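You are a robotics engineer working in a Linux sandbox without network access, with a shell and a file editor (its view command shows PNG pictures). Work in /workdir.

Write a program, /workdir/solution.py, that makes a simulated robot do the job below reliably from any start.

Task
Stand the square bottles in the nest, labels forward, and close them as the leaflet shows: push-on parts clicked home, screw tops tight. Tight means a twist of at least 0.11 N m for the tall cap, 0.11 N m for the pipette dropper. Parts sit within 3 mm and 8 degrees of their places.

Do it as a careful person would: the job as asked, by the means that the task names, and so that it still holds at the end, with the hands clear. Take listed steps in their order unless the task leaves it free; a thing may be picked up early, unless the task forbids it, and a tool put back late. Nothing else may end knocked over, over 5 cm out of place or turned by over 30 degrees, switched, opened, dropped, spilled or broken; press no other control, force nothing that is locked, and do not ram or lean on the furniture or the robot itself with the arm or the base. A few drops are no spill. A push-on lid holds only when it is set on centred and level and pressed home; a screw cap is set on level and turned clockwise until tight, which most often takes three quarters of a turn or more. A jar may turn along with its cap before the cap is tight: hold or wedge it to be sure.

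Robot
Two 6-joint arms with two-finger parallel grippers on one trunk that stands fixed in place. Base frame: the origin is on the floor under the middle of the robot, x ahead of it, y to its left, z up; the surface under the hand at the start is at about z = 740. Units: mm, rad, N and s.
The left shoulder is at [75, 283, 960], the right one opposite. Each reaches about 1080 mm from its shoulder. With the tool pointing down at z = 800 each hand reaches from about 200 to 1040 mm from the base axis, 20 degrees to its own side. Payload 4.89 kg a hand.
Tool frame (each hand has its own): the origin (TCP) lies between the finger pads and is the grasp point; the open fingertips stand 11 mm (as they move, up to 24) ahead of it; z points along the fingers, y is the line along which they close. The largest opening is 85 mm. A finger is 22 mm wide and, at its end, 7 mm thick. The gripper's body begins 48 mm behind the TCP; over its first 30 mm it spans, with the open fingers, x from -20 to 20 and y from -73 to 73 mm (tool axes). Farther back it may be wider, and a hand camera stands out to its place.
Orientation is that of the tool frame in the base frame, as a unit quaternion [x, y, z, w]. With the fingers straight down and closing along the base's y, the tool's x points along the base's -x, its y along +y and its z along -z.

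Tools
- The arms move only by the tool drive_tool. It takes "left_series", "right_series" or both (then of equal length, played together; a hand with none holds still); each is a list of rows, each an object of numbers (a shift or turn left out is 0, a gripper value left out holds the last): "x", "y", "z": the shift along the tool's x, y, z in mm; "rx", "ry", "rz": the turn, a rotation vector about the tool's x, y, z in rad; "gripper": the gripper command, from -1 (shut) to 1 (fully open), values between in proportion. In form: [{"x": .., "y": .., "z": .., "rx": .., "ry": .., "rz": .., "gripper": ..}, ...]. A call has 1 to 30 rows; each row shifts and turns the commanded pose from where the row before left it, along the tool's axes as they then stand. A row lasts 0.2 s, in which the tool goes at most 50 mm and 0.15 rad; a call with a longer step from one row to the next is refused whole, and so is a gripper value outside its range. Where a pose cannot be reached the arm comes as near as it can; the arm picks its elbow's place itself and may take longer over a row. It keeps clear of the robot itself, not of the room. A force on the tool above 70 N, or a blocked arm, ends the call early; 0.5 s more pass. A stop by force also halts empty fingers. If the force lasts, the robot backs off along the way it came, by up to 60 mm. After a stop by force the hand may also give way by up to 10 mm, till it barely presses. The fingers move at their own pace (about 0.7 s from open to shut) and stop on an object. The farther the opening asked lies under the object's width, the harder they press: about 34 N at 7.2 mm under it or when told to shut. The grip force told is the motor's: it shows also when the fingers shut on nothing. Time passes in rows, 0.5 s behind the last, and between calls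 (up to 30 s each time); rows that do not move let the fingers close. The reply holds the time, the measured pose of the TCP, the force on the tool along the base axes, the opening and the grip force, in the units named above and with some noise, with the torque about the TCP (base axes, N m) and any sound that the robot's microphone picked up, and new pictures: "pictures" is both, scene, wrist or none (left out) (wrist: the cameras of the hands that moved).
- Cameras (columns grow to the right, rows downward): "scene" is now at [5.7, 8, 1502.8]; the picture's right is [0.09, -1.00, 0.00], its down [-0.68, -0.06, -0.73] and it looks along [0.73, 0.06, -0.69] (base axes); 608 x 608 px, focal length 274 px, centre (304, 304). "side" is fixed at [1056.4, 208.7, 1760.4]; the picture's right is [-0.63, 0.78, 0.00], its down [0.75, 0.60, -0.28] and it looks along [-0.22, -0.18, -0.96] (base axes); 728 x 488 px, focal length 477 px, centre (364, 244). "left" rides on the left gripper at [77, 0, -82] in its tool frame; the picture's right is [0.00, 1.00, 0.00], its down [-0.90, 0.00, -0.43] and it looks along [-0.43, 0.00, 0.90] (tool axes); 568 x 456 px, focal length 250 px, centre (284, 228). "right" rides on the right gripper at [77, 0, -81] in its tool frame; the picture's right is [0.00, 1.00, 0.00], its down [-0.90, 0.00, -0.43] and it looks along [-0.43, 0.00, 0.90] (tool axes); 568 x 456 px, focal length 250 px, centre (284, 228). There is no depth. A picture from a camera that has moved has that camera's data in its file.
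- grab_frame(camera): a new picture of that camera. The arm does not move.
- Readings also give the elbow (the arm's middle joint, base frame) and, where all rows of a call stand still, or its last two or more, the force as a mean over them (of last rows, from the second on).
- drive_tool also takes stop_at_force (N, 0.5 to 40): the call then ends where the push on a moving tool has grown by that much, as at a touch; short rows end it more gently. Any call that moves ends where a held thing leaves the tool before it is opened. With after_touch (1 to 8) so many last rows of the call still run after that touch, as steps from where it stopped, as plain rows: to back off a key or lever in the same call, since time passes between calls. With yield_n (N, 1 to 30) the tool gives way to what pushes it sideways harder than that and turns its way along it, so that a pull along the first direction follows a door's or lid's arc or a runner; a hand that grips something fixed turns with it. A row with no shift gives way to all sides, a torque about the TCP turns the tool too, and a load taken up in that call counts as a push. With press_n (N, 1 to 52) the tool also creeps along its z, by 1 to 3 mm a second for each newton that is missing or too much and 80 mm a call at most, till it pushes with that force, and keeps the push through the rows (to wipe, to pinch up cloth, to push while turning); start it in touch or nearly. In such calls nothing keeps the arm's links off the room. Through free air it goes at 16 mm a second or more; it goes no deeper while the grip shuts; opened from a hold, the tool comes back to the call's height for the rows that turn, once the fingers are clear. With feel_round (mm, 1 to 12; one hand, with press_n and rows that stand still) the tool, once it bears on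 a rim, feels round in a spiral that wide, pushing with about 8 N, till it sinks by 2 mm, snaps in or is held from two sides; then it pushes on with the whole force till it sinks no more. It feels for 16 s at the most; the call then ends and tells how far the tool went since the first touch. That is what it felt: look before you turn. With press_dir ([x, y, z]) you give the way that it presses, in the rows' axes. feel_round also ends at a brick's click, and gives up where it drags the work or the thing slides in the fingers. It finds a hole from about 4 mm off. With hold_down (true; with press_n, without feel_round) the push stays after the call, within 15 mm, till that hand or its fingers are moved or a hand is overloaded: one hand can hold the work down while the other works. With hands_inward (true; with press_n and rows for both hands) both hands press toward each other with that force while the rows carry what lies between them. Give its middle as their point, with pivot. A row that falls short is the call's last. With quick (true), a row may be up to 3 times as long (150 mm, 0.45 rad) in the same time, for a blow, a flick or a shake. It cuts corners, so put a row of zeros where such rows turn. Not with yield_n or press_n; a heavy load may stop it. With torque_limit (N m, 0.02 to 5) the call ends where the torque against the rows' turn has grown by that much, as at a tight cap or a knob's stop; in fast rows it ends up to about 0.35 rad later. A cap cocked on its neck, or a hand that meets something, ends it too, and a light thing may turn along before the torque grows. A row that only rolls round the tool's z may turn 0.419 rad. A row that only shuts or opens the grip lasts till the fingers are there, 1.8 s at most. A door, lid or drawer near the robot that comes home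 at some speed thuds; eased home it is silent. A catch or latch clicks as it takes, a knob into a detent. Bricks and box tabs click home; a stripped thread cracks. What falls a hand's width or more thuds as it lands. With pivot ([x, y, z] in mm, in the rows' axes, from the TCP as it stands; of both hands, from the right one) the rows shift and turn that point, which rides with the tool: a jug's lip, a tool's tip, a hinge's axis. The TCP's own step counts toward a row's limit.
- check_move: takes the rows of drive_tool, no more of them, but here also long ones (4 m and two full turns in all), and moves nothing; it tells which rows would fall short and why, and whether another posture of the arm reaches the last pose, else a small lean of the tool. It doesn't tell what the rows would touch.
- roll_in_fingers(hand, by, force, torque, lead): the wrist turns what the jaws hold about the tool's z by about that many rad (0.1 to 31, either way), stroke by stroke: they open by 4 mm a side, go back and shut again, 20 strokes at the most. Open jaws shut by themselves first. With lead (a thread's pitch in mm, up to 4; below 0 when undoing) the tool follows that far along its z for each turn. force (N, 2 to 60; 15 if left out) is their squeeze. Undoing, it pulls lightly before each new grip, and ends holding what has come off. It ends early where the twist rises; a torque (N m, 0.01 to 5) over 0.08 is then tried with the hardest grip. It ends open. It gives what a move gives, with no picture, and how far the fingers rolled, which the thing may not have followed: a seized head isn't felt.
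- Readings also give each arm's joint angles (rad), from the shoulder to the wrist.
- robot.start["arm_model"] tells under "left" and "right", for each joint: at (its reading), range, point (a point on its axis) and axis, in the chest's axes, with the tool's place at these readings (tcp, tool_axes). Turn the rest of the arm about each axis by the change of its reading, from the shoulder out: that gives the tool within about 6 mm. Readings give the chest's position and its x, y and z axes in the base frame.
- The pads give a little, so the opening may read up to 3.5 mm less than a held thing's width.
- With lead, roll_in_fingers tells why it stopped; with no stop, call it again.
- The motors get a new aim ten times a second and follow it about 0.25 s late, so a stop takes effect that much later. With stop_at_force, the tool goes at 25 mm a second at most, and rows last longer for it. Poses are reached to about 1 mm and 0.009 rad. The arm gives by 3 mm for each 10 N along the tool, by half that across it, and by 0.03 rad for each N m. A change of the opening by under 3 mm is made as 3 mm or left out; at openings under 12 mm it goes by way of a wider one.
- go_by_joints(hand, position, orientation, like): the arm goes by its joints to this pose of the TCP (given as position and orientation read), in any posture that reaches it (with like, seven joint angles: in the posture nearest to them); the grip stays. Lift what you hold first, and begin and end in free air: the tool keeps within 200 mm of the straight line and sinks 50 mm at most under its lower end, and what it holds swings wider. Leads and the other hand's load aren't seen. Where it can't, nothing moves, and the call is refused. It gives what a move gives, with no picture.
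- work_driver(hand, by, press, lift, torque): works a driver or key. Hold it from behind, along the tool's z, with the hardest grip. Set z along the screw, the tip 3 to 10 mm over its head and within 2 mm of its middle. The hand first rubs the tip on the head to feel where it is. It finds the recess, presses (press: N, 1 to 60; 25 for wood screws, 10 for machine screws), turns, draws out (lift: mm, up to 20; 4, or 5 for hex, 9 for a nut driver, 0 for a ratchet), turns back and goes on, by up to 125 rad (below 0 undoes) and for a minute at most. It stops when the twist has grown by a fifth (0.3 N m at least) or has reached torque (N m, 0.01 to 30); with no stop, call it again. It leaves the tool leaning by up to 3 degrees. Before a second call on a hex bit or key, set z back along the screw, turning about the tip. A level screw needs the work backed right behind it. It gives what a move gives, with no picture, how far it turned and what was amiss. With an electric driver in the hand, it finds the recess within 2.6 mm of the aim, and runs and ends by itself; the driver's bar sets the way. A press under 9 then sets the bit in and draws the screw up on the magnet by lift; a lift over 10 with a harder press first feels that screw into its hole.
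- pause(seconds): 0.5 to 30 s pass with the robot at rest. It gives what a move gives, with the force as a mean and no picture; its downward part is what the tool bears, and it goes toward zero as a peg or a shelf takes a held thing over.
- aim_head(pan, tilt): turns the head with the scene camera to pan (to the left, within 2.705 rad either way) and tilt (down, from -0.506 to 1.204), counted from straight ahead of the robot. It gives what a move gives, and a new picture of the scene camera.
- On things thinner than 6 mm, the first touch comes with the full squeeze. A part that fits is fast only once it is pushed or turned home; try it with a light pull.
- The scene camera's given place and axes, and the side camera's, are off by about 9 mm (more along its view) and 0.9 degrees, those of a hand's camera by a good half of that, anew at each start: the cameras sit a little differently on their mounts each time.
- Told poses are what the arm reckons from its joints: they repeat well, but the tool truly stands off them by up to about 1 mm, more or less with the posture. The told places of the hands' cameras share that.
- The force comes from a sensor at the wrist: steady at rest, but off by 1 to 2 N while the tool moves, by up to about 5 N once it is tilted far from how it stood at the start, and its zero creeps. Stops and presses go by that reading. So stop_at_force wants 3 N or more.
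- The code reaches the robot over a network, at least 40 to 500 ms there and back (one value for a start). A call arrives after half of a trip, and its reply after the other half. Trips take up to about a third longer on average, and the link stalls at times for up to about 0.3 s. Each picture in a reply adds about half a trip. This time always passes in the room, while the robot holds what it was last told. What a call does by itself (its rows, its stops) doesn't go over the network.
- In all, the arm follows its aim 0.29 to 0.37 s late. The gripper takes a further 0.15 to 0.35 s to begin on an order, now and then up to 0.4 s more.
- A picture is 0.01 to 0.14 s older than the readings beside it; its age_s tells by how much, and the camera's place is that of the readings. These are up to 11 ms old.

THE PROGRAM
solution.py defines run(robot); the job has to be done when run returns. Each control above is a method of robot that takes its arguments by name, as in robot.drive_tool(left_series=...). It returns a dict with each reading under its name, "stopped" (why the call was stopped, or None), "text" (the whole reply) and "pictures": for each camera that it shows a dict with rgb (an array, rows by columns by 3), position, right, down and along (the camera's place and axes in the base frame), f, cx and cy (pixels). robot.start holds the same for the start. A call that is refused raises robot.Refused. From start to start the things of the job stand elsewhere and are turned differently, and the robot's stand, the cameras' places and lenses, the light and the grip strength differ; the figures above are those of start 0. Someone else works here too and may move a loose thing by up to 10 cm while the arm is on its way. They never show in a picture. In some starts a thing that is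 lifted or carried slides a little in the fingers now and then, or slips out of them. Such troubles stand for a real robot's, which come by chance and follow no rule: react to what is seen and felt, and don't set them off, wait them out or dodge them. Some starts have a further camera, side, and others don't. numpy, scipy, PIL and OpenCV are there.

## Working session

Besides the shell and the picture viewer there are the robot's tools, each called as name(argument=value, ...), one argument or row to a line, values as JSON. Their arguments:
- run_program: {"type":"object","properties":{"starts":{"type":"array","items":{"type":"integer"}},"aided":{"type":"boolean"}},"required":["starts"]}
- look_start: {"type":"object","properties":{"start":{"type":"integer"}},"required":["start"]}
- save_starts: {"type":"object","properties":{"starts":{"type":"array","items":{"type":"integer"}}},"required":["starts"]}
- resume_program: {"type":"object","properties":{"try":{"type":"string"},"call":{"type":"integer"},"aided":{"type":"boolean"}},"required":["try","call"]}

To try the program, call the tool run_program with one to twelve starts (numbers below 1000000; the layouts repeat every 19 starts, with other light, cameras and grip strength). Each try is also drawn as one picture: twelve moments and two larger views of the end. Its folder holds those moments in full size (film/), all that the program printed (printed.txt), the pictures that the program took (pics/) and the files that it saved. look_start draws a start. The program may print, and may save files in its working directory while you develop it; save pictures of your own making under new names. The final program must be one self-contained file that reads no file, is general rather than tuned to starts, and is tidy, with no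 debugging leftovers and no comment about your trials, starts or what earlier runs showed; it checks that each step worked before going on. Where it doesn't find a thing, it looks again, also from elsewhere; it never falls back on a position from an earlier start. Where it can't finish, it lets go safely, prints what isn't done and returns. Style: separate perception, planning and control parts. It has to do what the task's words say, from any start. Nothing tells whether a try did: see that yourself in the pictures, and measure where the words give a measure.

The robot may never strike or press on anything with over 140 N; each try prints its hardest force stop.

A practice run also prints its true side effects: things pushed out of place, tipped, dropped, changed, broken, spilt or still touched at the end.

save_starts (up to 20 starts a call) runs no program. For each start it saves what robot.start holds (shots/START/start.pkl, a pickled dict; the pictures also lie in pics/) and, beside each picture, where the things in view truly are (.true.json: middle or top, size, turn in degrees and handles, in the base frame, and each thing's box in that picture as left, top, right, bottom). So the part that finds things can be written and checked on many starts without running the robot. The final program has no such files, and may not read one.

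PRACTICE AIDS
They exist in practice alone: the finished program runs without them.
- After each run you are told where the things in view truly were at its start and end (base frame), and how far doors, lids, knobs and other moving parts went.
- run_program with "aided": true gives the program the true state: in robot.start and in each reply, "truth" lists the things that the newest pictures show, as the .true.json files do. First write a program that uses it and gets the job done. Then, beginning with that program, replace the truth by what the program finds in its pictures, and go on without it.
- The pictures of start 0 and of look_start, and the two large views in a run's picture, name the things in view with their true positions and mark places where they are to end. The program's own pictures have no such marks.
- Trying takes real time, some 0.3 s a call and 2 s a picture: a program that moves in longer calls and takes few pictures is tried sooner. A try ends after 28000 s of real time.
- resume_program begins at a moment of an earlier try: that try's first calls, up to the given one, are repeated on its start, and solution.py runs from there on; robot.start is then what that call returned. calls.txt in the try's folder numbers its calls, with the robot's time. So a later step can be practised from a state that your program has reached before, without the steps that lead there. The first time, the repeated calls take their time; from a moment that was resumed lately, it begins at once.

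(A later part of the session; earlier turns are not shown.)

```bash
cd /workdir; cat src/f1_observer.py src/f3_leaflet.py; sed -n 1,110p src/c4_search.py
```

```text
# ======================================================================================================
# Control: looking around
# ======================================================================================================

# Views for the right hand, mirrored for the left: the spot in the board's frame, then the camera's distance, its
# bearing and lean from the spot, and the turn of the fingers' line.
HIGH_VIEWS = [((-20, -190), 420, 0, 0, 80), ((-170, -100), 430, -40, 25, 145)]
LOW_VIEWS = [((20, -20), 260, -30, 25, 150), ((130, -60), 270, -90, 10, 90), ((20, 0), 260, 180, 22, 0),
             ((-60, -200), 270, 60, 20, -70), ((130, -300), 280, 180, 5, 0), ((-70, -300), 280, 0, 10, 140)]
OUTER_VIEWS = [((20, -60), 200, 0, 35, 180), ((240, -90), 260, 180, 25, 0), ((220, -380), 280, 150, 20, -30),
               ((20, -170), 220, -90, 30, 90), ((-200, -380), 280, 30, 10, 180), ((-150, -90), 230, 0, 25, 180)]
SURE = 0.26


@dataclass
class Sighting:
    pose: np.ndarray
    oriented: bool  # whether its marks have shown which way round the thing is
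    views: list


class Observer:
    """Moves the cameras about, finds the things in their pictures and keeps the scene up to date."""

    def __init__(self, mover):
        self.mover, self.rig, self.scene = mover, mover.rig, mover.scene
        self.overviews, self.leads = [], {}

    def look(self, hand, spot, distances, directions, cost_of, without=(), space=None):
        """A view of a spot from the pose that costs least, as far as one is within reach; else None."""
        space, eyes = space or self.mover.space(hand), spot + distances[0] * directions
        directions = directions[~np.any([solid.blocks(eyes, spot) for solid in self.scene.screens(*without)], 0)]
        if not len(directions):
            return None
        poses, toward = view_poses(spot, distances, directions)
        q, within = space.arm.joints(poses)
        poses, toward, q = poses[within], toward[within], q[within]
        costs = (cost_of(poses, toward) + 15 * space.arm.strain(q) + 0.1 * angle_between(poses[:, :3, 2], -EZ)
                 + 0.3 * length((poses @ CAMERA_MOUNT)[:, :3, 3] - spot)
                 + 4 * length(q - space.arm.joints(self.rig.aim(hand))[0]))
        free = (pose for chunk in np.array_split(np.argsort(costs), len(costs) // 300 + 1)
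                for pose in poses[chunk][space.clearance(poses[chunk]) > 14][::12])
        if any(self.mover.go(hand, pose, space) for pose in itertools.islice(free, 3)):
            return self.rig.view(hand)
        return None

    def another_view(self, hand, name, pose, views, bearing=np.zeros(3)):
        """A close view of a thing from as new a side as can be, or from about a given bearing."""
        shape = SHAPES[name]
        spot = shape.middle(pose) if pose[2, 2] < 0.9 or name in BOTTLES else carry(pose, 0.8 * shape.height * EZ)

        def cost_of(_, toward):
            apart = np.min([angle_between(toward, view.eye - spot) for view in views], 0, initial=65)
            return np.abs(angle_between(toward, EZ) - 42) / 2 - 1.5 * apart - 200 * (toward @ bearing).clip(None, 0.7)

        return self.look(hand, spot, np.array([150, 190, 240]) + 0.6 * shape.height, dome([12, 26, 40, 52, 64]),
                         cost_of, [name, STEPS[name].base, *STEPS[name].after, "clutter"])

    def tour(self, hand, stops, headroom):
        """Views from a list of stops, keeping some headroom over the whole table."""
        side, views = 1 if hand == "right" else -1, []
        self.mover.headroom = headroom
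        try:
            for (x, y), distance, bearing, lean, turn in stops:
                wanted, fingers = spin(EZ, side * bearing) @ spin(EY, lean) @ EZ, heading(90 + side * turn)

                def cost_of(poses, toward):
                    return angle_between(toward, wanted) + 0.5 * angle_between(poses[:, :3, 1], fingers)

                views.append(self.look(hand, carry(self.scene.board, (x, side * y, 60)), [distance - 50, distance + 10],
                                       dome([0, 12, 24, 36, 48]), cost_of, [*STEPS, "leaflet", "clutter"]))
            self.mover.park(hand)
        finally:
            self.mover.headroom = 0.0
        return [view for view in views if view]

    def survey(self):
        """Finds the board, the leaflet and the loose things, and calibrates the hands' cameras on the board."""
        rig, scene, views, boards = self.rig, self.scene, {}, {}
        for hand in HANDS:
            rig.line(hand, shifted(rig.aim(hand), max(1, TABLE_HEIGHT + 350 - rig.aim(hand)[2, 3]) * EZ), 1)
            views[hand] = [rig.view(hand)]
            rig.lenses[hand].cast = colour_cast(views[hand])
        for head in (None, (0.0, 0.85), (0.4, 0.75), (-0.4, 0.75)):
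            board, score = find_board([rig.head_view(head), *views["left"], *views["right"]])
            trace("board", board[:3, 3], score)
            if score > 0.1:
                scene.board = board
                break
        else:
            raise Trouble("the board is not to be seen")
        for hand in HANDS:
            views[hand] += self.tour(hand, HIGH_VIEWS, 270)
            rig.lenses[hand].cast = colour_cast(views[hand])
            scene.board = calibrate(views[hand], scene.board, [], (14, 10, 6, 3))
        leaflet, support = find_leaflet(views["left"] + views["right"], scene)
        scene.leaflet = leaflet if support > 0.3 else None
        cover = [] if scene.leaflet is None else [solid.placed(leaflet) for solid in LEAFLET.solids]
        for hand in HANDS:
            views[hand] += self.tour(hand, LOW_VIEWS, 98)
            boards[hand] = calibrate(views[hand], scene.board, cover, (6, 3, 2, 2))
        middle = blend(boards["left"], boards["right"], [0.5])[0]
        scene.board = frame(axes_from(EZ, middle[:3, 0]), middle[:3, 3])
        for hand in HANDS:
            rig.lenses[hand].bias = scene.board[:3, 3] - boards[hand][:3, 3]
        trace("survey", scene.board[:3, 3], rig.lenses["left"].bias, "leaflet", leaflet[:3, 3], support)
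        self.take_stock(views["left"][1:] + views["right"][1:], STEPS)

    def take_stock(self, views, names):
        """Notes where the views of the whole table suggest that the named things are."""
        self.overviews = views
        self.scene.clutter = find_clutter(views, self.scene)
        for name, leads in find_leads(views, names, self.scene).items():
            self._note_leads(name, leads)

    def _note_leads(self, name, leads):
        self.scene.poses.pop(name, None)
        self.leads[name] = leads[1:]
        if leads:
            self.scene.poses[name] = leads[0]

    def _leads(self, name):
        return ([self.scene.poses[name]] if name in self.scene.poses else []) + self.leads.get(name, [])

    def _follow_leads(self, name, leads):
        """Looks closely at one lead after the other till the thing is seen."""
        sighting = next(filter(None, (self.inspect(name, lead) for lead in leads)), None)
        self._note_leads(name, [sighting.pose] if sighting else [])
        return sighting

    def locate(self, name, loose):
        """Finds a loose thing: where it was last seen, where else it seemed to be, or by going over the table."""
        sighting = self._follow_leads(name, self._leads(name))
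        for stops in (LOW_VIEWS, OUTER_VIEWS):
            if sighting is None:
                for hand in HANDS:
                    self.mover.park(hand)
                self.take_stock([view for hand in HANDS for view in self.tour(hand, stops, 98)], loose)
                sighting = self._follow_leads(name, self._leads(name))
        return sighting

    def find_covered(self, hand, loose):
        """While the leaflet is held aside, finds the loose things that lay under it; gives their sightings."""
        sightings = {}
        for name, leads in find_leads(self.tour(hand, LOW_VIEWS, 98), loose, self.scene).items():
            in_the_open = [lead for lead in self._leads(name) + leads if not self.scene.is_covered(name, lead)]
            sighting = self._follow_leads(name, [lead for lead in leads if self.scene.is_covered(name, lead)])
            if sighting:
                sightings[name] = sighting
            else:
                self._note_leads(name, in_the_open)
        return sightings

    def find_leaflet_again(self):
        views = [view for hand in HANDS for view in self.tour(hand, HIGH_VIEWS, 270)]
        leaflet, support = find_leaflet(views, self.scene)
        trace("leaflet", leaflet[:3, 3], support)
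        if support > 0.3:
            self.scene.leaflet = leaflet

    def inspect(self, name, pose):
        """Looks closely at a loose thing that should be about a pose; None if it is not there."""
        shape, views, earlier, sighting = SHAPES[name], [], pose, None
        hands = list(HANDS if pose[1, 3] > 0 else HANDS[::-1])
        self.scene.poses[name] = pose
        while hands and len(views) < (6 if sighting else 4):
            self.mover.park(OTHER[hands[0]])
            view = self.another_view(hands[0], name, pose, views)
            if view is None:
                hands.pop(0)
                continue
            views.append(view)
            best, score = (search(views[-3:], name, self.scene, shape.middle(pose), 130) + [(pose, 0)])[0]
            trace("seen", name, [view], best, score, pose)
            if score > 0.5 * SURE:
                pose = self.scene.poses[name] = best
            elif len(views) > 1:
                break
            if len(nearest_views(views[-3:], shape.middle(pose), [], 2)) > 1 and score > SURE:
                unmoved = name in BOTTLES and length(shape.middle(pose) - shape.middle(earlier)) < 6
                turned = right_way_round(views + int(unmoved) * self.overviews, name, pose, self.scene.screens(name))
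                sighting = Sighting(levelled(name, pose if turned is None else turned), turned is not None, views[-3:])
                if sighting.oriented or name in BOTTLES and pose[2, 2] < 0.9:
                    break
        return sighting

    def recheck(self, name, hand, sighting):
        """The pose of a thing as the hand that is about to take it sees it; None if it is no longer there."""
        shape, pose, view, solids = SHAPES[name], sighting.pose, self.rig.view(hand), self.scene.screens(name)
        seen, _ = fit_pose(sighting.views + [view, view], shape, pose, resting_spreads(pose), (4, 2), solids)
        support = fit_pose([view], shape, seen, 6 * [0.1], (2,), solids)[1]
        moved, better = fit_pose([view], shape, pose, [5, 5, 0.05, 0.2, 0.2, 10], (10, 6, 3, 2), solids)
        if better > support + 0.25:
            seen, support = moved, better - 0.15
        trace("pre", name, [view], seen, support, pose)
        return aligned(name, seen, pose) if support > 0.25 else None

    def measure_held(self, name, hand, grasp, base=None, later=()):
        """Looks, with both hands' cameras, how a thing sits in the fingers; gives the grasp that this makes.

        With a base (a shape and its pose), the thing is measured against that. The hand that looks on keeps clear
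        of the tool poses that the other one is to take later.
        """
        rig, shape, solids = self.rig, SHAPES[name], self.scene.screens()
        tool = rig.pose(hand)
        pose, directions = tool @ inverse(grasp), dome([35, 50, 62, 74, 84])
        spot, points = shape.middle(pose), carry(pose, shape.skin(40)[0])
        cover = solids + [solid.placed(tool) for solid in hand_solids(rig.opening(hand))]
        eyes, points = np.repeat(spot + 200 * directions, len(points), 0), np.tile(points, (len(directions), 1))
        covered = np.any([solid.blocks(points, eyes) for solid in cover], 0).reshape(len(directions), -1).mean(1)

        def cost_of(_, toward):
            return 120 * covered[(toward @ directions.T).argmax(1)] - 70 * np.abs(toward @ tool[:3, 1]).clip(0, 0.75)

        space = self.mover.space(OTHER[hand])
        space.solids += [solid.placed(pose).grown(10) for solid in shape.solids]
        space.other_balls = rig.balls(hand, later)
        other = self.look(OTHER[hand], spot, np.array([135, 175, 230]) + 0.6 * shape.height, directions[covered < 0.7],
                          cost_of, space=space)
        views = [view for view in (other, rig.view(hand)) if view]
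        if base:
            views = [anchored(view, *base, [s.placed(pose).grown(2) for s in shape.solids]) for view in views]
        tool = rig.pose(hand)
        seen, support = fit_held(views, shape, tool, tool @ inverse(grasp), solids)
        trace("held", name, views, seen, support, pose)
        if support < 0.25:
            raise Trouble("it cannot be made out in the fingers")
        return inverse(aligned(name, seen, pose)) @ tool

    def measure_seated(self, name):
        """Looks at a thing that should be in or over its seat; None if it is not there."""
        shape, seat, solids = SHAPES[name], self.scene.seat(name), self.scene.screens(name)
        top = carry(seat, 0.8 * shape.height * EZ)
        hands = sorted(HANDS, key=lambda hand: -length(self.rig.pose(hand)[:3, 3] - top))
        near = [hand for hand in hands if length((self.rig.pose(hand) @ CAMERA_MOUNT)[:3, 3] - top) < 300]
        views = nearest_views([self.rig.view(hand) for hand in near], top, self.scene.screens(*STEPS), 2)
        for hand in (hands[0], *hands):
            if len(views) < 2 or angle_between(views[-1].eye - top, views[-2].eye - top) < 30:
                views += filter(None, [self.another_view(hand, name, seat, views)])
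        if not views:
            raise Trouble("its seat cannot be seen")
        pose, support = max((fit_pose(views, shape, shifted(seat, (STEPS[name].rest + rise) * EZ), [2, 2, 3, 4, 4, 4],
                                      (5, 3, 2), solids) for rise in (0, -3, 5, 11, 20)), key=SECOND)
        trace("seated", name, views, pose, support, seat)
        if support < 0.33:
            return None
        if name not in BOTTLES:
            return Sighting(levelled(name, pose), True, views)
        turned = right_way_round(views, name, pose, solids)
        if turned is None:
            views += filter(None, [self.another_view(hands[0], name, pose, [], seat[:3, 0])])
            turned = right_way_round(views, name, pose, solids)
        return Sighting(pose if turned is None else turned, True, views)
class LeafletLifter:
    """Holds a leaflet that lies over the work aside, and puts it back as it lay."""

    def __init__(self, mover):
        self.mover, self.rig, self.scene = mover, mover.rig, mover.scene
        self.home, self.trail = self.scene.leaflet, []
        self.hand = "right" if self.home[1, 3] > 0 else "left"

    def take(self):
        rig, mover, scene, hand = self.rig, self.mover, self.scene, self.hand
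        mover.park(OTHER[hand])
        ways = plan_lift(self.home, hand, mover.space)
        if ways is None:
            raise Trouble("the leaflet is out of the fingers' reach")
        tool = ways[0][0]
        trace("lift", (inverse(self.home) @ tool)[:3].ravel())
        rig.grip(hand, LEAFLET_OPENING)
        mover.set_wrist(hand, -1)
        mover.reach(hand, backed(tool, 70))
        self.trail = [blend(backed(tool, 70), tool, np.linspace(0, 1, 8))]
        if rig.feel(hand, 70 * tool[:3, 2], 6):
            raise Trouble("the fingers met the leaflet's edge")
        trace("around", hand, rig.reply[hand + "_torque"])
        unladen = rig.load(hand)
        rig.grip(hand, 0)
        trace("pinched", hand, rig.reply[hand + "_torque"])
        self.trail += ways
        rig.follow(hand, ways[:1], 0.15)
        trace("lifted", hand, rig.reply[hand + "_torque"])
        if rig.load(hand) < unladen + 1:
            raise Trouble("the leaflet did not come up")
        rig.follow(hand, ways[1:], 0.4)
        trace("aside", hand, rig.reply[hand + "_torque"])
        scene.leaflet, mover.busy = rig.aim(hand) @ inverse(tool) @ self.home, hand
        scene.covered = [Solid(frame(axes_from(EZ, self.home[:3, 0]), self.home[:3, 3]), (172, 255, 400), 40)]

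    def put_back(self):
        """Retraces as much of the way as the hand has come."""
        rig, mover, hand = self.rig, self.mover, self.hand
        mover.park(OTHER[hand])
        self.scene.leaflet, mover.busy = self.home, None
        ways = way_back(self.trail, rig.aim(hand)) if self.trail else []
        if len(ways) > 2:
            rig.follow(hand, ways[:-2], 0.4)
        if len(ways) > 1:
            rig.feel(hand, (ways[-1][0] - rig.aim(hand))[:3, 3], 12)
            trace("back", hand, (rig.pose(hand) - ways[-1][0])[:3, 3], rig.reply[hand + "_torque"])
        if ways:
            rig.grip(hand, LEAFLET_OPENING + 10)
            rig.withdraw(hand, ways[-1][-1])
        self.trail = []
        mover.set_wrist(hand, 1)
        mover.park(hand)
# ======================================================================================================
# Perception: finding things
# ======================================================================================================

class Scene:
    """Where the board, the leaflet, other clutter and the things of the job are known to be."""

    def __init__(self):
        self.board, self.leaflet, self.clutter, self.poses = None, None, [], {}
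        self.covered = []  # the room over ground that a fallen leaflet covers when it is in its place

    @property
    def nest(self):
        return self.board @ NEST_ON_BOARD

    def seat(self, name):
        """The pose that a thing is to end in."""
        step = STEPS[name]
        return (self.nest if step.base == "nest" else self.poses[step.base]) @ frame(at=step.seat)

    def in_seat(self, name):
        """Whether a thing was last in or right over its seat."""
        if not {name, STEPS[name].base} <= {"nest", *self.poses}:
            return False
        return self.poses[name][2, 2] > 0.8 and length((self.poses[name] - self.seat(name))[:3, 3] * [1, 1, 0.3]) < 10

    def is_covered(self, name, pose):
        return any(room.distance(SHAPES[name].middle(pose)) < 25 for room in self.covered)

    def note_fall(self, name, point):
        """Notes that a thing is to be looked for on the ground under a point."""
        self.poses[name] = frame(axes_from(EX, EZ), [*point[:2], self.ground(point) + SHAPES[name].radius])

    def ground(self, points):
        """The height of the table, the board or the nest under the points."""
        local = carry(inverse(self.board), points) * [1, 1, 0]
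        on_nest = NEST.holds(local - NEST_ON_BOARD[0, 3] * EX + 20 * EZ)
        return self.board[2, 3] + BOARD.height * BOARD.holds(local + EZ) + NEST.height * on_nest

    def screens(self, *without):
        """The solids that stand on the table and the board, but for the named things."""
        solids = [s.placed(self.nest) for s in NEST.solids + NEST_FOOT.solids]
        solids += [s.placed(self.board) for s in HOLDERS + SIDE_BENCH]
        if self.leaflet is not None and "leaflet" not in without:
            solids += [s.placed(self.leaflet) for s in LEAFLET.solids]
        if "clutter" not in without:
            solids += self.clutter
        return solids + [s.placed(pose) for name, pose in self.poses.items() if name not in without
                         for s in SHAPES[name].solids]

    def obstacles(self, *without):
        return [s.placed(self.board) for s in [TABLE] + BOARD.solids] + self.screens(*without)


class Sight:
    """A view, with a mask of where it shows a given level free of the grippers and of some solids."""

    CELL = 4

    def __init__(self, view, level, solids=()):
        self.view = view
        pixels = np.stack(np.meshgrid(*(np.arange(0, n, self.CELL) for n in view.size)), -1)
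        blocked = hidden(view, view.on_level(pixels, level).reshape(-1, 3), solids).reshape(pixels.shape[:2])
        self.mask = cv2.erode((~blocked & view.contains(pixels)).astype(np.float32), np.ones((3, 3)))

    def paint_at(self, points, paints):
        """The evidence for the paints at points in space, and how far each point is in sight."""
        pixels = self.view.project(points)
        return self.view.paint_at(pixels, paints), sample(self.mask, pixels / self.CELL)


def climb(score, pose, about, spreads, rounds=4, count=150):
    """A random search for a better score near a pose; `about` is a point in the pose's own frame."""
    rng = np.random.default_rng(0)
    for i in range(rounds):
        steps = rng.normal(size=(count, 6)) * spreads * 0.7 ** i * (np.arange(count) > 0)[:, None]
        rotation = Rotation.from_rotvec(np.radians(steps[:, 3:])).as_matrix() @ pose[:3, :3]
        tries = frame(rotation, carry(pose, about) + steps[:, :3] - rotation @ about)
        scores = score(tries)
        pose = tries[scores.argmax()]
    return pose, scores.max()


def find_plates(views, shape, paint, poses, spreads, count):
    """The best few of many poses for a large flat shape, with its paint inside its edges and not outside; scored."""
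    sights = [Sight(view, TABLE_HEIGHT) for view in views]
    half = np.array([shape.radius, shape.radius + shape.stretch, 0])
    rim = np.array([(x, y, 0) for x, y in zip(*grid(*2 * [np.linspace(-1, 1, 11)])) if max(abs(x), abs(y)) == 1])

    def score(tries, band):
        points = carry(tries, np.vstack([rim * (half - band), rim * (half + band)]) + shape.height * EZ)
        found = [sight.paint_at(points, PAINTS.index(paint)) for sight in sights]
        votes = sum(seen * (np.minimum(evidence, 0.5) - 0.25) for evidence, seen in found)
        return (votes[:, :len(rim)].sum(1) - 0.5 * votes[:, len(rim):].sum(1)) / len(rim)

    scores = np.concatenate([score(chunk, 24) for chunk in np.array_split(poses, len(poses) // 1500 + 1)])
    found = []
    for _ in range(count):
        seed = poses[scores.argmax()]
        scores[length((poses - seed)[:, :3, 3]) + 3 * angle_between(poses[:, :3, 1], seed[:3, 1]) < 45] = -np.inf
        seed, _ = climb(partial(score, band=16), seed, np.zeros(3), spreads, 3)
        found.append(climb(partial(score, band=7), seed, np.zeros(3), spreads, 6))
    return found


def find_board(views):
    x, y, turn = grid(np.arange(450, 1000, 20), np.arange(-340, 341, 20), np.arange(-40, 41, 8))
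    poses = frame(spin(EZ, turn), np.stack([x, y, 0 * x + TABLE_HEIGHT], 1))
    return max(find_plates(views, BOARD, "board", poses, [12, 12, 0, 0, 0, 3], 4), key=SECOND)
```

```bash
cd /workdir; cat dev/rv.py dev/hooks.py dev/tr.sh dev/lg.sh dev/build.py; cat dev/x11.py; ls runs | tail -30; df -h . | tail -1
```

```text
import pickle,glob,time,sys,os
from sol import *
import sol
from data import overlay
np.set_printoptions(suppress=True,precision=2,linewidth=220)
def stream(p):
    out=[]
    with open(p,'rb') as f:
        while True:
            try: out.append(pickle.load(f))
            except EOFError: return out
class Run:
    def __init__(s,name):
        s.name=name;s.dir=f'/workdir/runs/{name}';s.rec=stream(s.dir+'/views.pkl');s.start=int(name.split('start')[1])
        F=sorted([f for f in glob.glob(s.dir+'/pics/*.png') if not os.path.basename(f).startswith('000') and 'scene' not in f],key=lambda f:int(os.path.basename(f).split('_')[0]))
        for r,f in zip(s.rec,F): r['file']=f;assert r['hand'] in f,(r['n'],f)
        s.S=pickle.load(open(f'/workdir/shots/{s.start%19}/start.pkl','rb'));s.arms={h:Arm(h,s.S) for h in HANDS}
        s.lens={h:Lens(*l) for h,l in s.rec[-1]['state']['lens'].items()}
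    def at(s,n): return [r for r in s.rec if r['n']<=n][-1]
    def view(s,r):
        v=View(dict(rgb=cv2.imread(r['file'])[...,::-1].copy(),f=r['f'],cx=284,cy=228),r['carrier'],s.lens[r['hand']],[Solid(*a) for a in r['screens']]);v.n=r['n'];v.rec=r;return v
    def views(s,a,b): return [s.view(r) for r in s.rec if a<=r['n']<=b]
    def scene(s,n):
        p=f'{s.dir}/state_{n}.pkl';st=pickle.load(open(p,'rb')) if os.path.exists(p) else s.at(n)['state'];sc=Scene();sc.board=st['board'];sc.leaflet=st['leaflet'];sc.clutter=[Solid(*c) for c in st['clutter']];sc.poses=dict(st['poses']);return sc
    def fits(s): return stream(s.dir+'/fits.pkl')
    def first(s): return min(int(f.split('_')[-1][:-4]) for f in glob.glob(s.dir+'/state_*.pkl'))
def sheet(T,n,out='/workdir/pics/m1.png'):
    cv2.imwrite(out,np.vstack([np.hstack((T[i:i+n]+n*[0*T[0]])[:n]) for i in range(0,len(T),n)])[...,::-1])
def blame(arm,solids,tool,opening):
    q=arm.joints(tool[None])[0];c,r=arm.balls(q);hc,hr=hand_balls(round(opening));C=np.vstack([c[0],carry(tool,hc)]);Rr=np.r_[r+10,hr+4*(hr>5)]
    D=np.array([s.distance(C)-Rr for s in solids]);i,j=np.unravel_index(D.argmin(),D.shape);return round(D.min(),1),int(i),('link%d'%j if j<len(r) else 'hand%s'%hc[j-len(r)].round().tolist())
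def arm_report(R,sc,h,tool):
    arm=R.arms[h];q=arm.joints(tool[None])[0];c,r=arm.balls(q);S=sc.obstacles();D=np.array([s.distance(c[0])-r for s in S])
    print('tool',tool[:3,3],tool[:3,2],'q',q)
    for i in np.argsort(D.min(1))[:2]: j=D[i].argmin();print(' solid',i,np.round(S[i].half),'ball',j,'gap %.1f'%D[i,j],c[0,j],round(r[j]))
import pickle,time,traceback,os
np.set_printoptions(suppress=True,precision=1,linewidth=200)
def log(*a):
    with open('log.txt','a') as f: print(f'#{JOB[0].rig.robot.n}',*a,file=f)
def extras(r):
    known=('time','left_','right_','chest','head','"','left joints','right joints','hardest','stops so far','picture','the picture')
    return ' '.join(l for l in r['text'].split('\n') if l.strip() and not l.startswith(known)).replace("the force on the tool changed by as much as was asked; the commanded pose now lies on the row's line, as far along as the tool got",'touch')[:300]
class Spy:
    def __init__(s,r): s.r=r;s.start=r.start;s.Refused=r.Refused;s.n=0;s.T={};s.take(r.start)
    def take(s,rep):
        for t in rep.get('truth') or []: s.T[t['name'].replace(' square','')]=t
    def __getattr__(s,k):
        f=getattr(s.r,k)
        def g(**a):
            rep=f(**a);s.n+=1;s.take(rep);x=extras(rep)
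            if x and k=='drive_tool' and not(x.endswith('touch') and x.startswith('stopped')) and x!='heard: snap': log('!!',x,*([(h[0],np.round(rep[h+'_joint angles'],3).tolist()) for h in HANDS if 'the '+h in x] if 'leant' in x else []))
            return rep
        return g
def say(rig,h,tag): log(f'{tag}: F',np.array(rig.reply[h+'_ft_force']),'w',rig.opening(h),'|',extras(rig.reply))
def state(job):
    sc=job.scene
    return dict(board=sc.board,leaflet=sc.leaflet,clutter=[(c.pose,c.half,c.corner) for c in sc.clutter],poses=dict(sc.poses),leads=job.observer.leads,aims=dict(job.rig._aims),lens={h:(l.mount,l.zoom,l.bias,l.cast) for h,l in job.rig.lenses.items()},open=dict(job.open_steps),covered=[(c.pose,c.half,c.corner) for c in sc.covered])
def save(job): pickle.dump(state(job),open(f'state_{job.rig.robot.n}.pkl','wb'))
def restore(job,path):
    st=pickle.load(open(path,'rb'));sc=job.scene;sc.board=st['board'];sc.leaflet=st['leaflet'];sc.clutter=[Solid(*c) for c in st['clutter']];sc.poses=st['poses'];job.observer.leads=st['leads'];job.rig._aims=st['aims'];job.open_steps=st['open'];sc.covered=[Solid(*c) for c in st.get('covered',[])]
    for h,l in st['lens'].items(): job.rig.lenses[h]=Lens(*l)
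_view=Rig.view
def view_(rig,h):
    v=_view(rig,h)
    with open('views.pkl','ab') as f: pickle.dump(dict(n=rig.robot.n,hand=h,carrier=v.carrier,f=v.told_focal,screens=[(c.pose,c.half,c.corner) for c in v.screens],T=dict(rig.robot.T),state=state(JOB[0]),tools={k:rig.pose(k) for k in HANDS},openings={k:rig.opening(k) for k in HANDS}),f)
    return v
Rig.view=view_
def overlay(v,items,size=150,pad=1.7):
    sh,P=items[0];px=v.project(carry(P,sh.skin(200)[0]));c=(px.max(0)+px.min(0))/2;k=size/(pad*(px.max(0)-px.min(0)).max()+6)
    M=np.array([[k,0,size/2-k*c[0]],[0,k,size/2-k*c[1]]]);im=cv2.warpAffine(v.rgb,M,(size,size),flags=cv2.INTER_CUBIC)
    for (sh,P),col in zip(items,[(255,0,255),(0,255,255),(0,255,0)]*3):
        for p in v.project(carry(P,outline(v,sh,P,spacing=max(1,3/k))[0]))@M[:,:2].T+M[:,2]:
            x,y=np.round(p).astype(int)
            if 0<=x<size and 0<=y<size: im[y,x]=col
    return im
def show(views,items,tag):
    os.makedirs('tiles',exist_ok=True)
    for i,v in enumerate(views):
        im=overlay(v,items);cv2.putText(im,f'{JOB[0].rig.robot.n} {tag}',(2,11),0,.38,(255,255,0));cv2.imwrite(f'tiles/{JOB[0].rig.robot.n:04d}_{i}.png',im[...,::-1])
JOB=[];T0=time.time()
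def trace(tag,*a):
    job=JOB[0];rig=job.rig
    if tag=='plates': return
    if tag=='go': return a[1] or log('NO PATH',a[0])
    if tag=='begin': save(job);return log('BEGIN',a[0],'real %.0f cpu %.0f sim %.0f'%(time.time()-T0,time.process_time(),rig.reply['time']))
    if tag=='trouble': return log('TROUBLE',str(a[0])[:200],'@',[f.name for f in traceback.extract_tb(a[0].__traceback__)][1:])
    if tag=='leads':
        t=rig.robot.T.get(a[0]);return log('leads',a[0],*[f'{SHAPES[a[0]].middle(p).round()} {s:.2f}' for p,s in a[1][:3]],t and t['centre'] or '')
    if tag in ('around','lifted','aside','back','leaflet','held long'):
        rig.robot.aim_head(pan=0.0,tilt=0.75);t=rig.robot.T.get('closure trial leaflet');t and log('  true leaflet',t['centre'],t['yaw'],t['tilt'])
    if a and isinstance(a[0],str) and a[0] in HANDS: return say(rig,a[0],tag+' '+' '.join(map(str,a[1:])))
    if tag=='plan':
        p=a[1];return log('plan',p.hand,'final' if p.final else 'stage','lean %.0f'%angle_between(p.grasp[:3,2],-EZ),'waist',carry(inverse(p.grasp),SHAPES[a[0]].waist*EZ),'w %.0f/%.0f c%.0f'%(p.width,p.opening,p.cost),'goal',p.goal[:3,3].round(),'z',(p.goal@p.grasp)[:3,2])
    if len(a)==5 and isinstance(a[1],list):
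        name,views,P,sup,Q=a;sh=SHAPES.get(name,LEAFLET);t=rig.robot.T.get(name);show(views[-2:],[(sh,P)],f'{tag} {sup:.2f}')
        with open('fits.pkl','ab') as f: pickle.dump((rig.robot.n,tag,name,len(views),P,sup,Q),f)
        return log(f'{tag} {name[:5]} n{len(views)} s{sup:.2f} at',sh.middle(P),'tilt %.0f'%angle_between(P[:3,2],EZ),'d',sh.middle(P)-sh.middle(Q),'%.0f°'%angle_between(P[:3,2],Q[:3,2]),*(['err',sh.middle(P)-t['centre'],t['tilt']] if t else []))
    log(tag,*a)
def run(robot):
    job=Job(Spy(robot));JOB.append(job)
    if robot.start['time']>5:
        path,n=open('/workdir/dev/resume.txt').read().split();restore(job,f'/workdir/runs/{path}/state_{n}.pkl');job.rig.robot.n=int(n)
        job.observer.survey=lambda:None
        if job.scene.covered: job.uncover=lambda:job.__dict__.pop('uncover')
    job.work();log('END real %.0f cpu %.0f'%(time.time()-T0,time.process_time()),job.open_steps)
for d in /workdir/runs/$1_start*; do echo "== $(basename $d) $(grep END $d/log.txt | cut -c1-40)"; grep -E "TROUBLE|NO PATH|!!" $d/log.txt | sed 's/stopped in row [0-9]* ([a-z]* hand): //; s/; the commanded pose.*@/ @/; s/stops so far: [0-9]*//' | grep -v 'first touch' | awk '{n=$1;$1="";if($0==p){c++}else{if(p!="")print "  " f p (c>1?" x" c:"");p=$0;c=1;f=n}}END{if(p!="")print "  " f p (c>1?" x" c:"")}' | cut -c1-140 | head -12; done
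#!/bin/bash
# lg.sh run from to
awk -v a=$2 -v b=$3 '{n=substr($1,2)+0; if(n>=a&&n<=b) print}' /workdir/runs/$1/log.txt | sed 's/  */ /g; s/\[ /[/g; s/ \]/]/g; s/stopped in row [0-9]* ([a-z]* hand): //' | cut -c1-${4:-170}
import sys,glob,re
files=sorted(glob.glob('/workdir/src/*.py'))
body='\n\n'.join(open(f).read().rstrip('\n')+'\n' for f in files)
clean=''.join(l for l in body.splitlines(True) if not l.lstrip().startswith('trace('))
open('/workdir/dev/sol.py','w').write(body+'\n\ndef trace(*a): pass\n')
if sys.argv[1:]==['final']: open('/workdir/solution.py','w').write(clean)
elif sys.argv[1:]!=['-']:
    open('/workdir/solution.py','w').write(body+''.join('\n\n'+open(f).read() for f in sys.argv[1:]))
_run=run
def run(robot):
    def peek(tag):
        rig=JOB[0].rig;r=rig.robot;r.aim_head(pan=0.0,tilt=0.75);r.grab_frame(camera='left');r.grab_frame(camera='right');log('  ',[(n[:5],r.T[n]['centre'],r.T[n]['yaw']) for n in ('amber bottle','pipette dropper') if n in r.T],*[rig.pose(h)[:3,3].round() for h in HANDS])
    call=Rig._call
    def _call(s,control,**a):
        rep=call(s,control,**a)
        if control=='drive_tool': s.reply=rep;peek(control)
        if s.robot.n>385: raise SystemExit
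        return rep
    Rig._call=_call;Job.clear_hands=lambda s:None
    try: _run(robot)
    except SystemExit: pass
019_start52
020_start38
020_start41
020_start42
020_start44
020_start46
020_start48
020_start49
020_start50
020_start52
020_start54
020_start55
020_start56
021_start55
022_start15
022_start7
023_start15
023_start26
023_start32
023_start33
023_start34
023_start45
023_start49
023_start52
023_start53
023_start54
023_start55
023_start7
028_start54
029_start54
/dev/vda        252G  4.8G   77G   6% /
```

```bash
cd /workdir; cat dev/resume.txt; cut -c1-230 runs/029_start54/log.txt | tail -32; ls runs/029_start54 runs/029_start54/pics | head -60 | tr '\n' ' '; dev/lg.sh 023_start54 285 325
```

```text
023_start54 299
#299 BEGIN pipette dropper real 862 cpu 1 sim 964
#303    [('amber', [740.0, -35.0, 805.0], 88.0), ('pipet', [639.0, 382.0, 754.0], 54.0)] [755. 311. 821.] [ 562. -521. 1117.]
#304 seen pipet n1 s0.39 at [641.4 381.8 752.6] tilt 83 d [ 1.4 -0.9 -0.7] 7° err [ 2.4 -0.2 -1.4] 90
#308    [('amber', [740.0, -35.0, 805.0], 88.0), ('pipet', [639.0, 382.0, 754.0], 54.0)] [611. 381. 872.] [ 562. -521. 1117.]
#309 seen pipet n1 s0.36 at [640.5 382.5 752.5] tilt 85 d [-0.9  0.7 -0. ] 2° err [ 1.5  0.5 -1.5] 90
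#309 plan left stage lean 126 waist [ 0.   0.  15.5] w 29/44 c88 goal [ 721. -120.  764.] z [-0.1 -0.6 -0.8]
#313    [('amber', [740.0, -35.0, 805.0], 88.0), ('pipet', [639.0, 382.0, 754.0], 54.0)] [611. 381. 872.] [ 562. -521. 1117.]
#317    [('amber', [740.0, -35.0, 805.0], 88.0), ('pipet', [639.0, 382.0, 754.0], 54.0)] [659. 368. 800.] [ 562. -521. 1117.]
#318 pre pipet n1 s0.75 at [639.6 382.2 754.3] tilt 89 d [-0.9 -0.3  1.8] 3° err [0.6 0.2 0.3] 90
#322    [('amber', [740.0, -35.0, 805.0], 88.0), ('pipet', [639.0, 382.0, 754.0], 54.0)] [661. 367. 800.] [ 562. -521. 1117.]
#326    [('amber', [740.0, -35.0, 805.0], 88.0), ('pipet', [639.0, 382.0, 754.0], 54.0)] [660. 366. 800.] [ 562. -521. 1117.]
#330    [('amber', [740.0, -35.0, 805.0], 88.0), ('pipet', [639.0, 382.0, 754.0], 54.0)] [637. 384. 765.] [ 562. -521. 1117.]
#334    [('amber', [740.0, -35.0, 805.0], 88.0), ('pipet', [639.0, 382.0, 754.0], 53.0)] [638. 384. 766.] [ 562. -521. 1117.]
#334 shut [ 0.2 -0.4  0.2]: F [0.5 0.  1.2] w 28.4 | 
#338    [('amber', [740.0, -35.0, 805.0], 88.0), ('pipet', [643.0, 379.0, 767.0], 53.0)] [642. 380. 778.] [ 562. -522. 1117.]
#342    [('amber', [740.0, -35.0, 805.0], 88.0), ('pipet', [681.0, 47.0, 909.0], 117.0)] [677.  41. 919.] [ 562. -521. 1117.]
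#346    [('amber', [740.0, -35.0, 805.0], 88.0), ('pipet', [711.0, -166.0, 786.0], 168.0)] [ 711. -169.  797.] [ 562. -521. 1117.]
#350    [('amber', [740.0, -35.0, 805.0], 88.0), ('pipet', [711.0, -166.0, 767.0], 168.0)] [ 712. -169.  778.] [ 562. -521. 1117.]
#354    [('amber', [740.0, -35.0, 805.0], 88.0), ('pipet', [711.0, -166.0, 763.0], 168.0)] [ 712. -169.  774.] [ 562. -521. 1117.]
#354 down [-1.1  0.8 -0.7]: F [ 2.4 -1.   2.1] w 28.4 | stopped in row 10 (left hand): touch
#358    [('amber', [740.0, -35.0, 805.0], 88.0), ('pipet', [711.0, -166.0, 762.0], 170.0)] [ 712. -169.  774.] [ 562. -521. 1117.]
#362    [('amber', [742.0, -28.0, 810.0], 90.0), ('pipet', [711.0, -166.0, 762.0], 170.0)] [ 714. -145.  806.] [ 562. -522. 1117.]
#362 BEGIN pipette dropper real 989 cpu 5 sim 1053
#366    [('amber', [745.0, -27.0, 814.0], 91.0), ('pipet', [711.0, -166.0, 762.0], 170.0)] [ 595.  407. 1081.] [ 562. -521. 1117.]
#370    [('amber', [745.0, -27.0, 814.0], 91.0), ('pipet', [711.0, -166.0, 762.0], 170.0)] [ 563.  522. 1125.] [ 562. -521. 1117.]
#374    [('amber', [745.0, -27.0, 814.0], 91.0), ('pipet', [711.0, -166.0, 762.0], 170.0)] [ 563.  522. 1125.] [ 722. -193.  884.]
#375 seen pipet n1 s0.00 at [ 712.7 -167.1  763.7] tilt 90 d [0. 0. 0.] 0° err [ 1.7 -1.1  1.7] 90
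#379    [('amber', [745.0, -27.0, 814.0], 91.0), ('pipet', [711.0, -166.0, 762.0], 170.0)] [ 563.  522. 1125.] [643. -43. 822.]
#380 seen pipet n1 s0.39 at [ 712.  -163.6  760.4] tilt 86 d [-0.7  3.5 -3.2] 4° err [ 1.   2.4 -1.6] 90
#380 plan right final lean 27 waist [-2.7  0.  12.5] w 29/44 c21 goal [740. 115. 783.] z [ 0.2  0.4 -0.9]
#384    [('amber', [745.0, -27.0, 814.0], 91.0), ('pipet', [711.0, -166.0, 762.0], 170.0)] [ 563.  522. 1125.] [643. -43. 823.]
#388    [('amber', [745.0, -27.0, 814.0], 91.0), ('pipet', [711.0, -166.0, 762.0], 170.0)] [ 563.  522. 1125.] [ 667. -137.  838.]
runs/029_start54: calls.txt film film.png fits.pkl log.txt pics printed.txt solution.py state_299.pkl state_362.pkl tiles views.pkl  runs/029_start54/pics: 355_scene.json 355_scene.png 356_left.json 356_left.png 357_right.json 357_right.png 358_left.json 358_left.png 360_scene.json 360_scene.png 361_left.json 361_left.png 362_right.json 362_right.png 363_left.json 363_left.png 365_scene.json 365_scene.png 366_left.json 366_left.png 367_right.json 367_right.png 369_scene.json 369_scene.png 370_left.json 370_left.png 371_right.json 371_right.png 372_left.json 372_left.png 374_scene.json 374_scene.png 375_left.json 375_left.png 376_right.json 376_right.png 378_scene.json 378_scene.png 379_left.json 379_left.png 380_right.json 380_right.png 382_scene.json 382_scene.png 383_left.json #287 in [0.8 0.1 1.7]: F [0. -1. 0.] w 14.5 | touch
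#289 BEGIN dust cap real 886 cpu 49 sim 937
#291 seated dust n2 s0.84 at [741.3 38.9 888.2] tilt 2 d [0. -1. 2.2] 2° err [0.3 -0.1 0.2] 0
#297 touch [0.4 0.3 0.4]: F [0.4 0. 2.] w 0.0 | touch
#298 press [1.3 -0.2 -1.1]: F [-2.8 1.9 23.7] w 0.0 | heard: snap
#299 BEGIN pipette dropper real 913 cpu 49 sim 964
#301 seen pipet n1 s0.39 at [641.2 382.4 752.6] tilt 83 d [1.2 -0.4 -0.6] 7° err [2.2 0.4 -1.4] 90
#303 seen pipet n1 s0.37 at [640.7 382.6 752.9] tilt 85 d [-0.5 0.2 0.3] 2° err [1.7 0.6 -1.1] 90
#303 plan left stage lean 126 waist [0. 0. 15.5] w 29/44 c87 goal [721. -120. 764.] z [-0.1 -0.6 -0.8]
#306 pre pipet n1 s0.72 at [639.9 382. 754.9] tilt 89 d [-0.8 -0.6 2.] 4° err [0.9 0. 0.9] 90
#310 shut [0.7 -0.2 0.3]: F [0.2 0.3 0.2] w 28.4 | 
#315 down [-1.3 0.4 -0.2]: F [1.9 -1.6 2.4] w 28.4 | touch
#317 BEGIN pipette dropper real 973 cpu 52 sim 1017
#321 seen pipet n1 s0.00 at [712.7 -167.1 763.7] tilt 90 d [0. 0. 0.] 0° err [1.7 -1.1 1.7] 90
#323 seen pipet n1 s0.39 at [711.3 -164.3 760.4] tilt 87 d [-1.4 2.8 -3.2] 3° err [0.3 1.7 -1.6] 90
#323 plan right final lean 27 waist [-2.7 0. 12.5] w 29/44 c23 goal [740. 115. 783.] z [0.2 0.4 -0.9]
```

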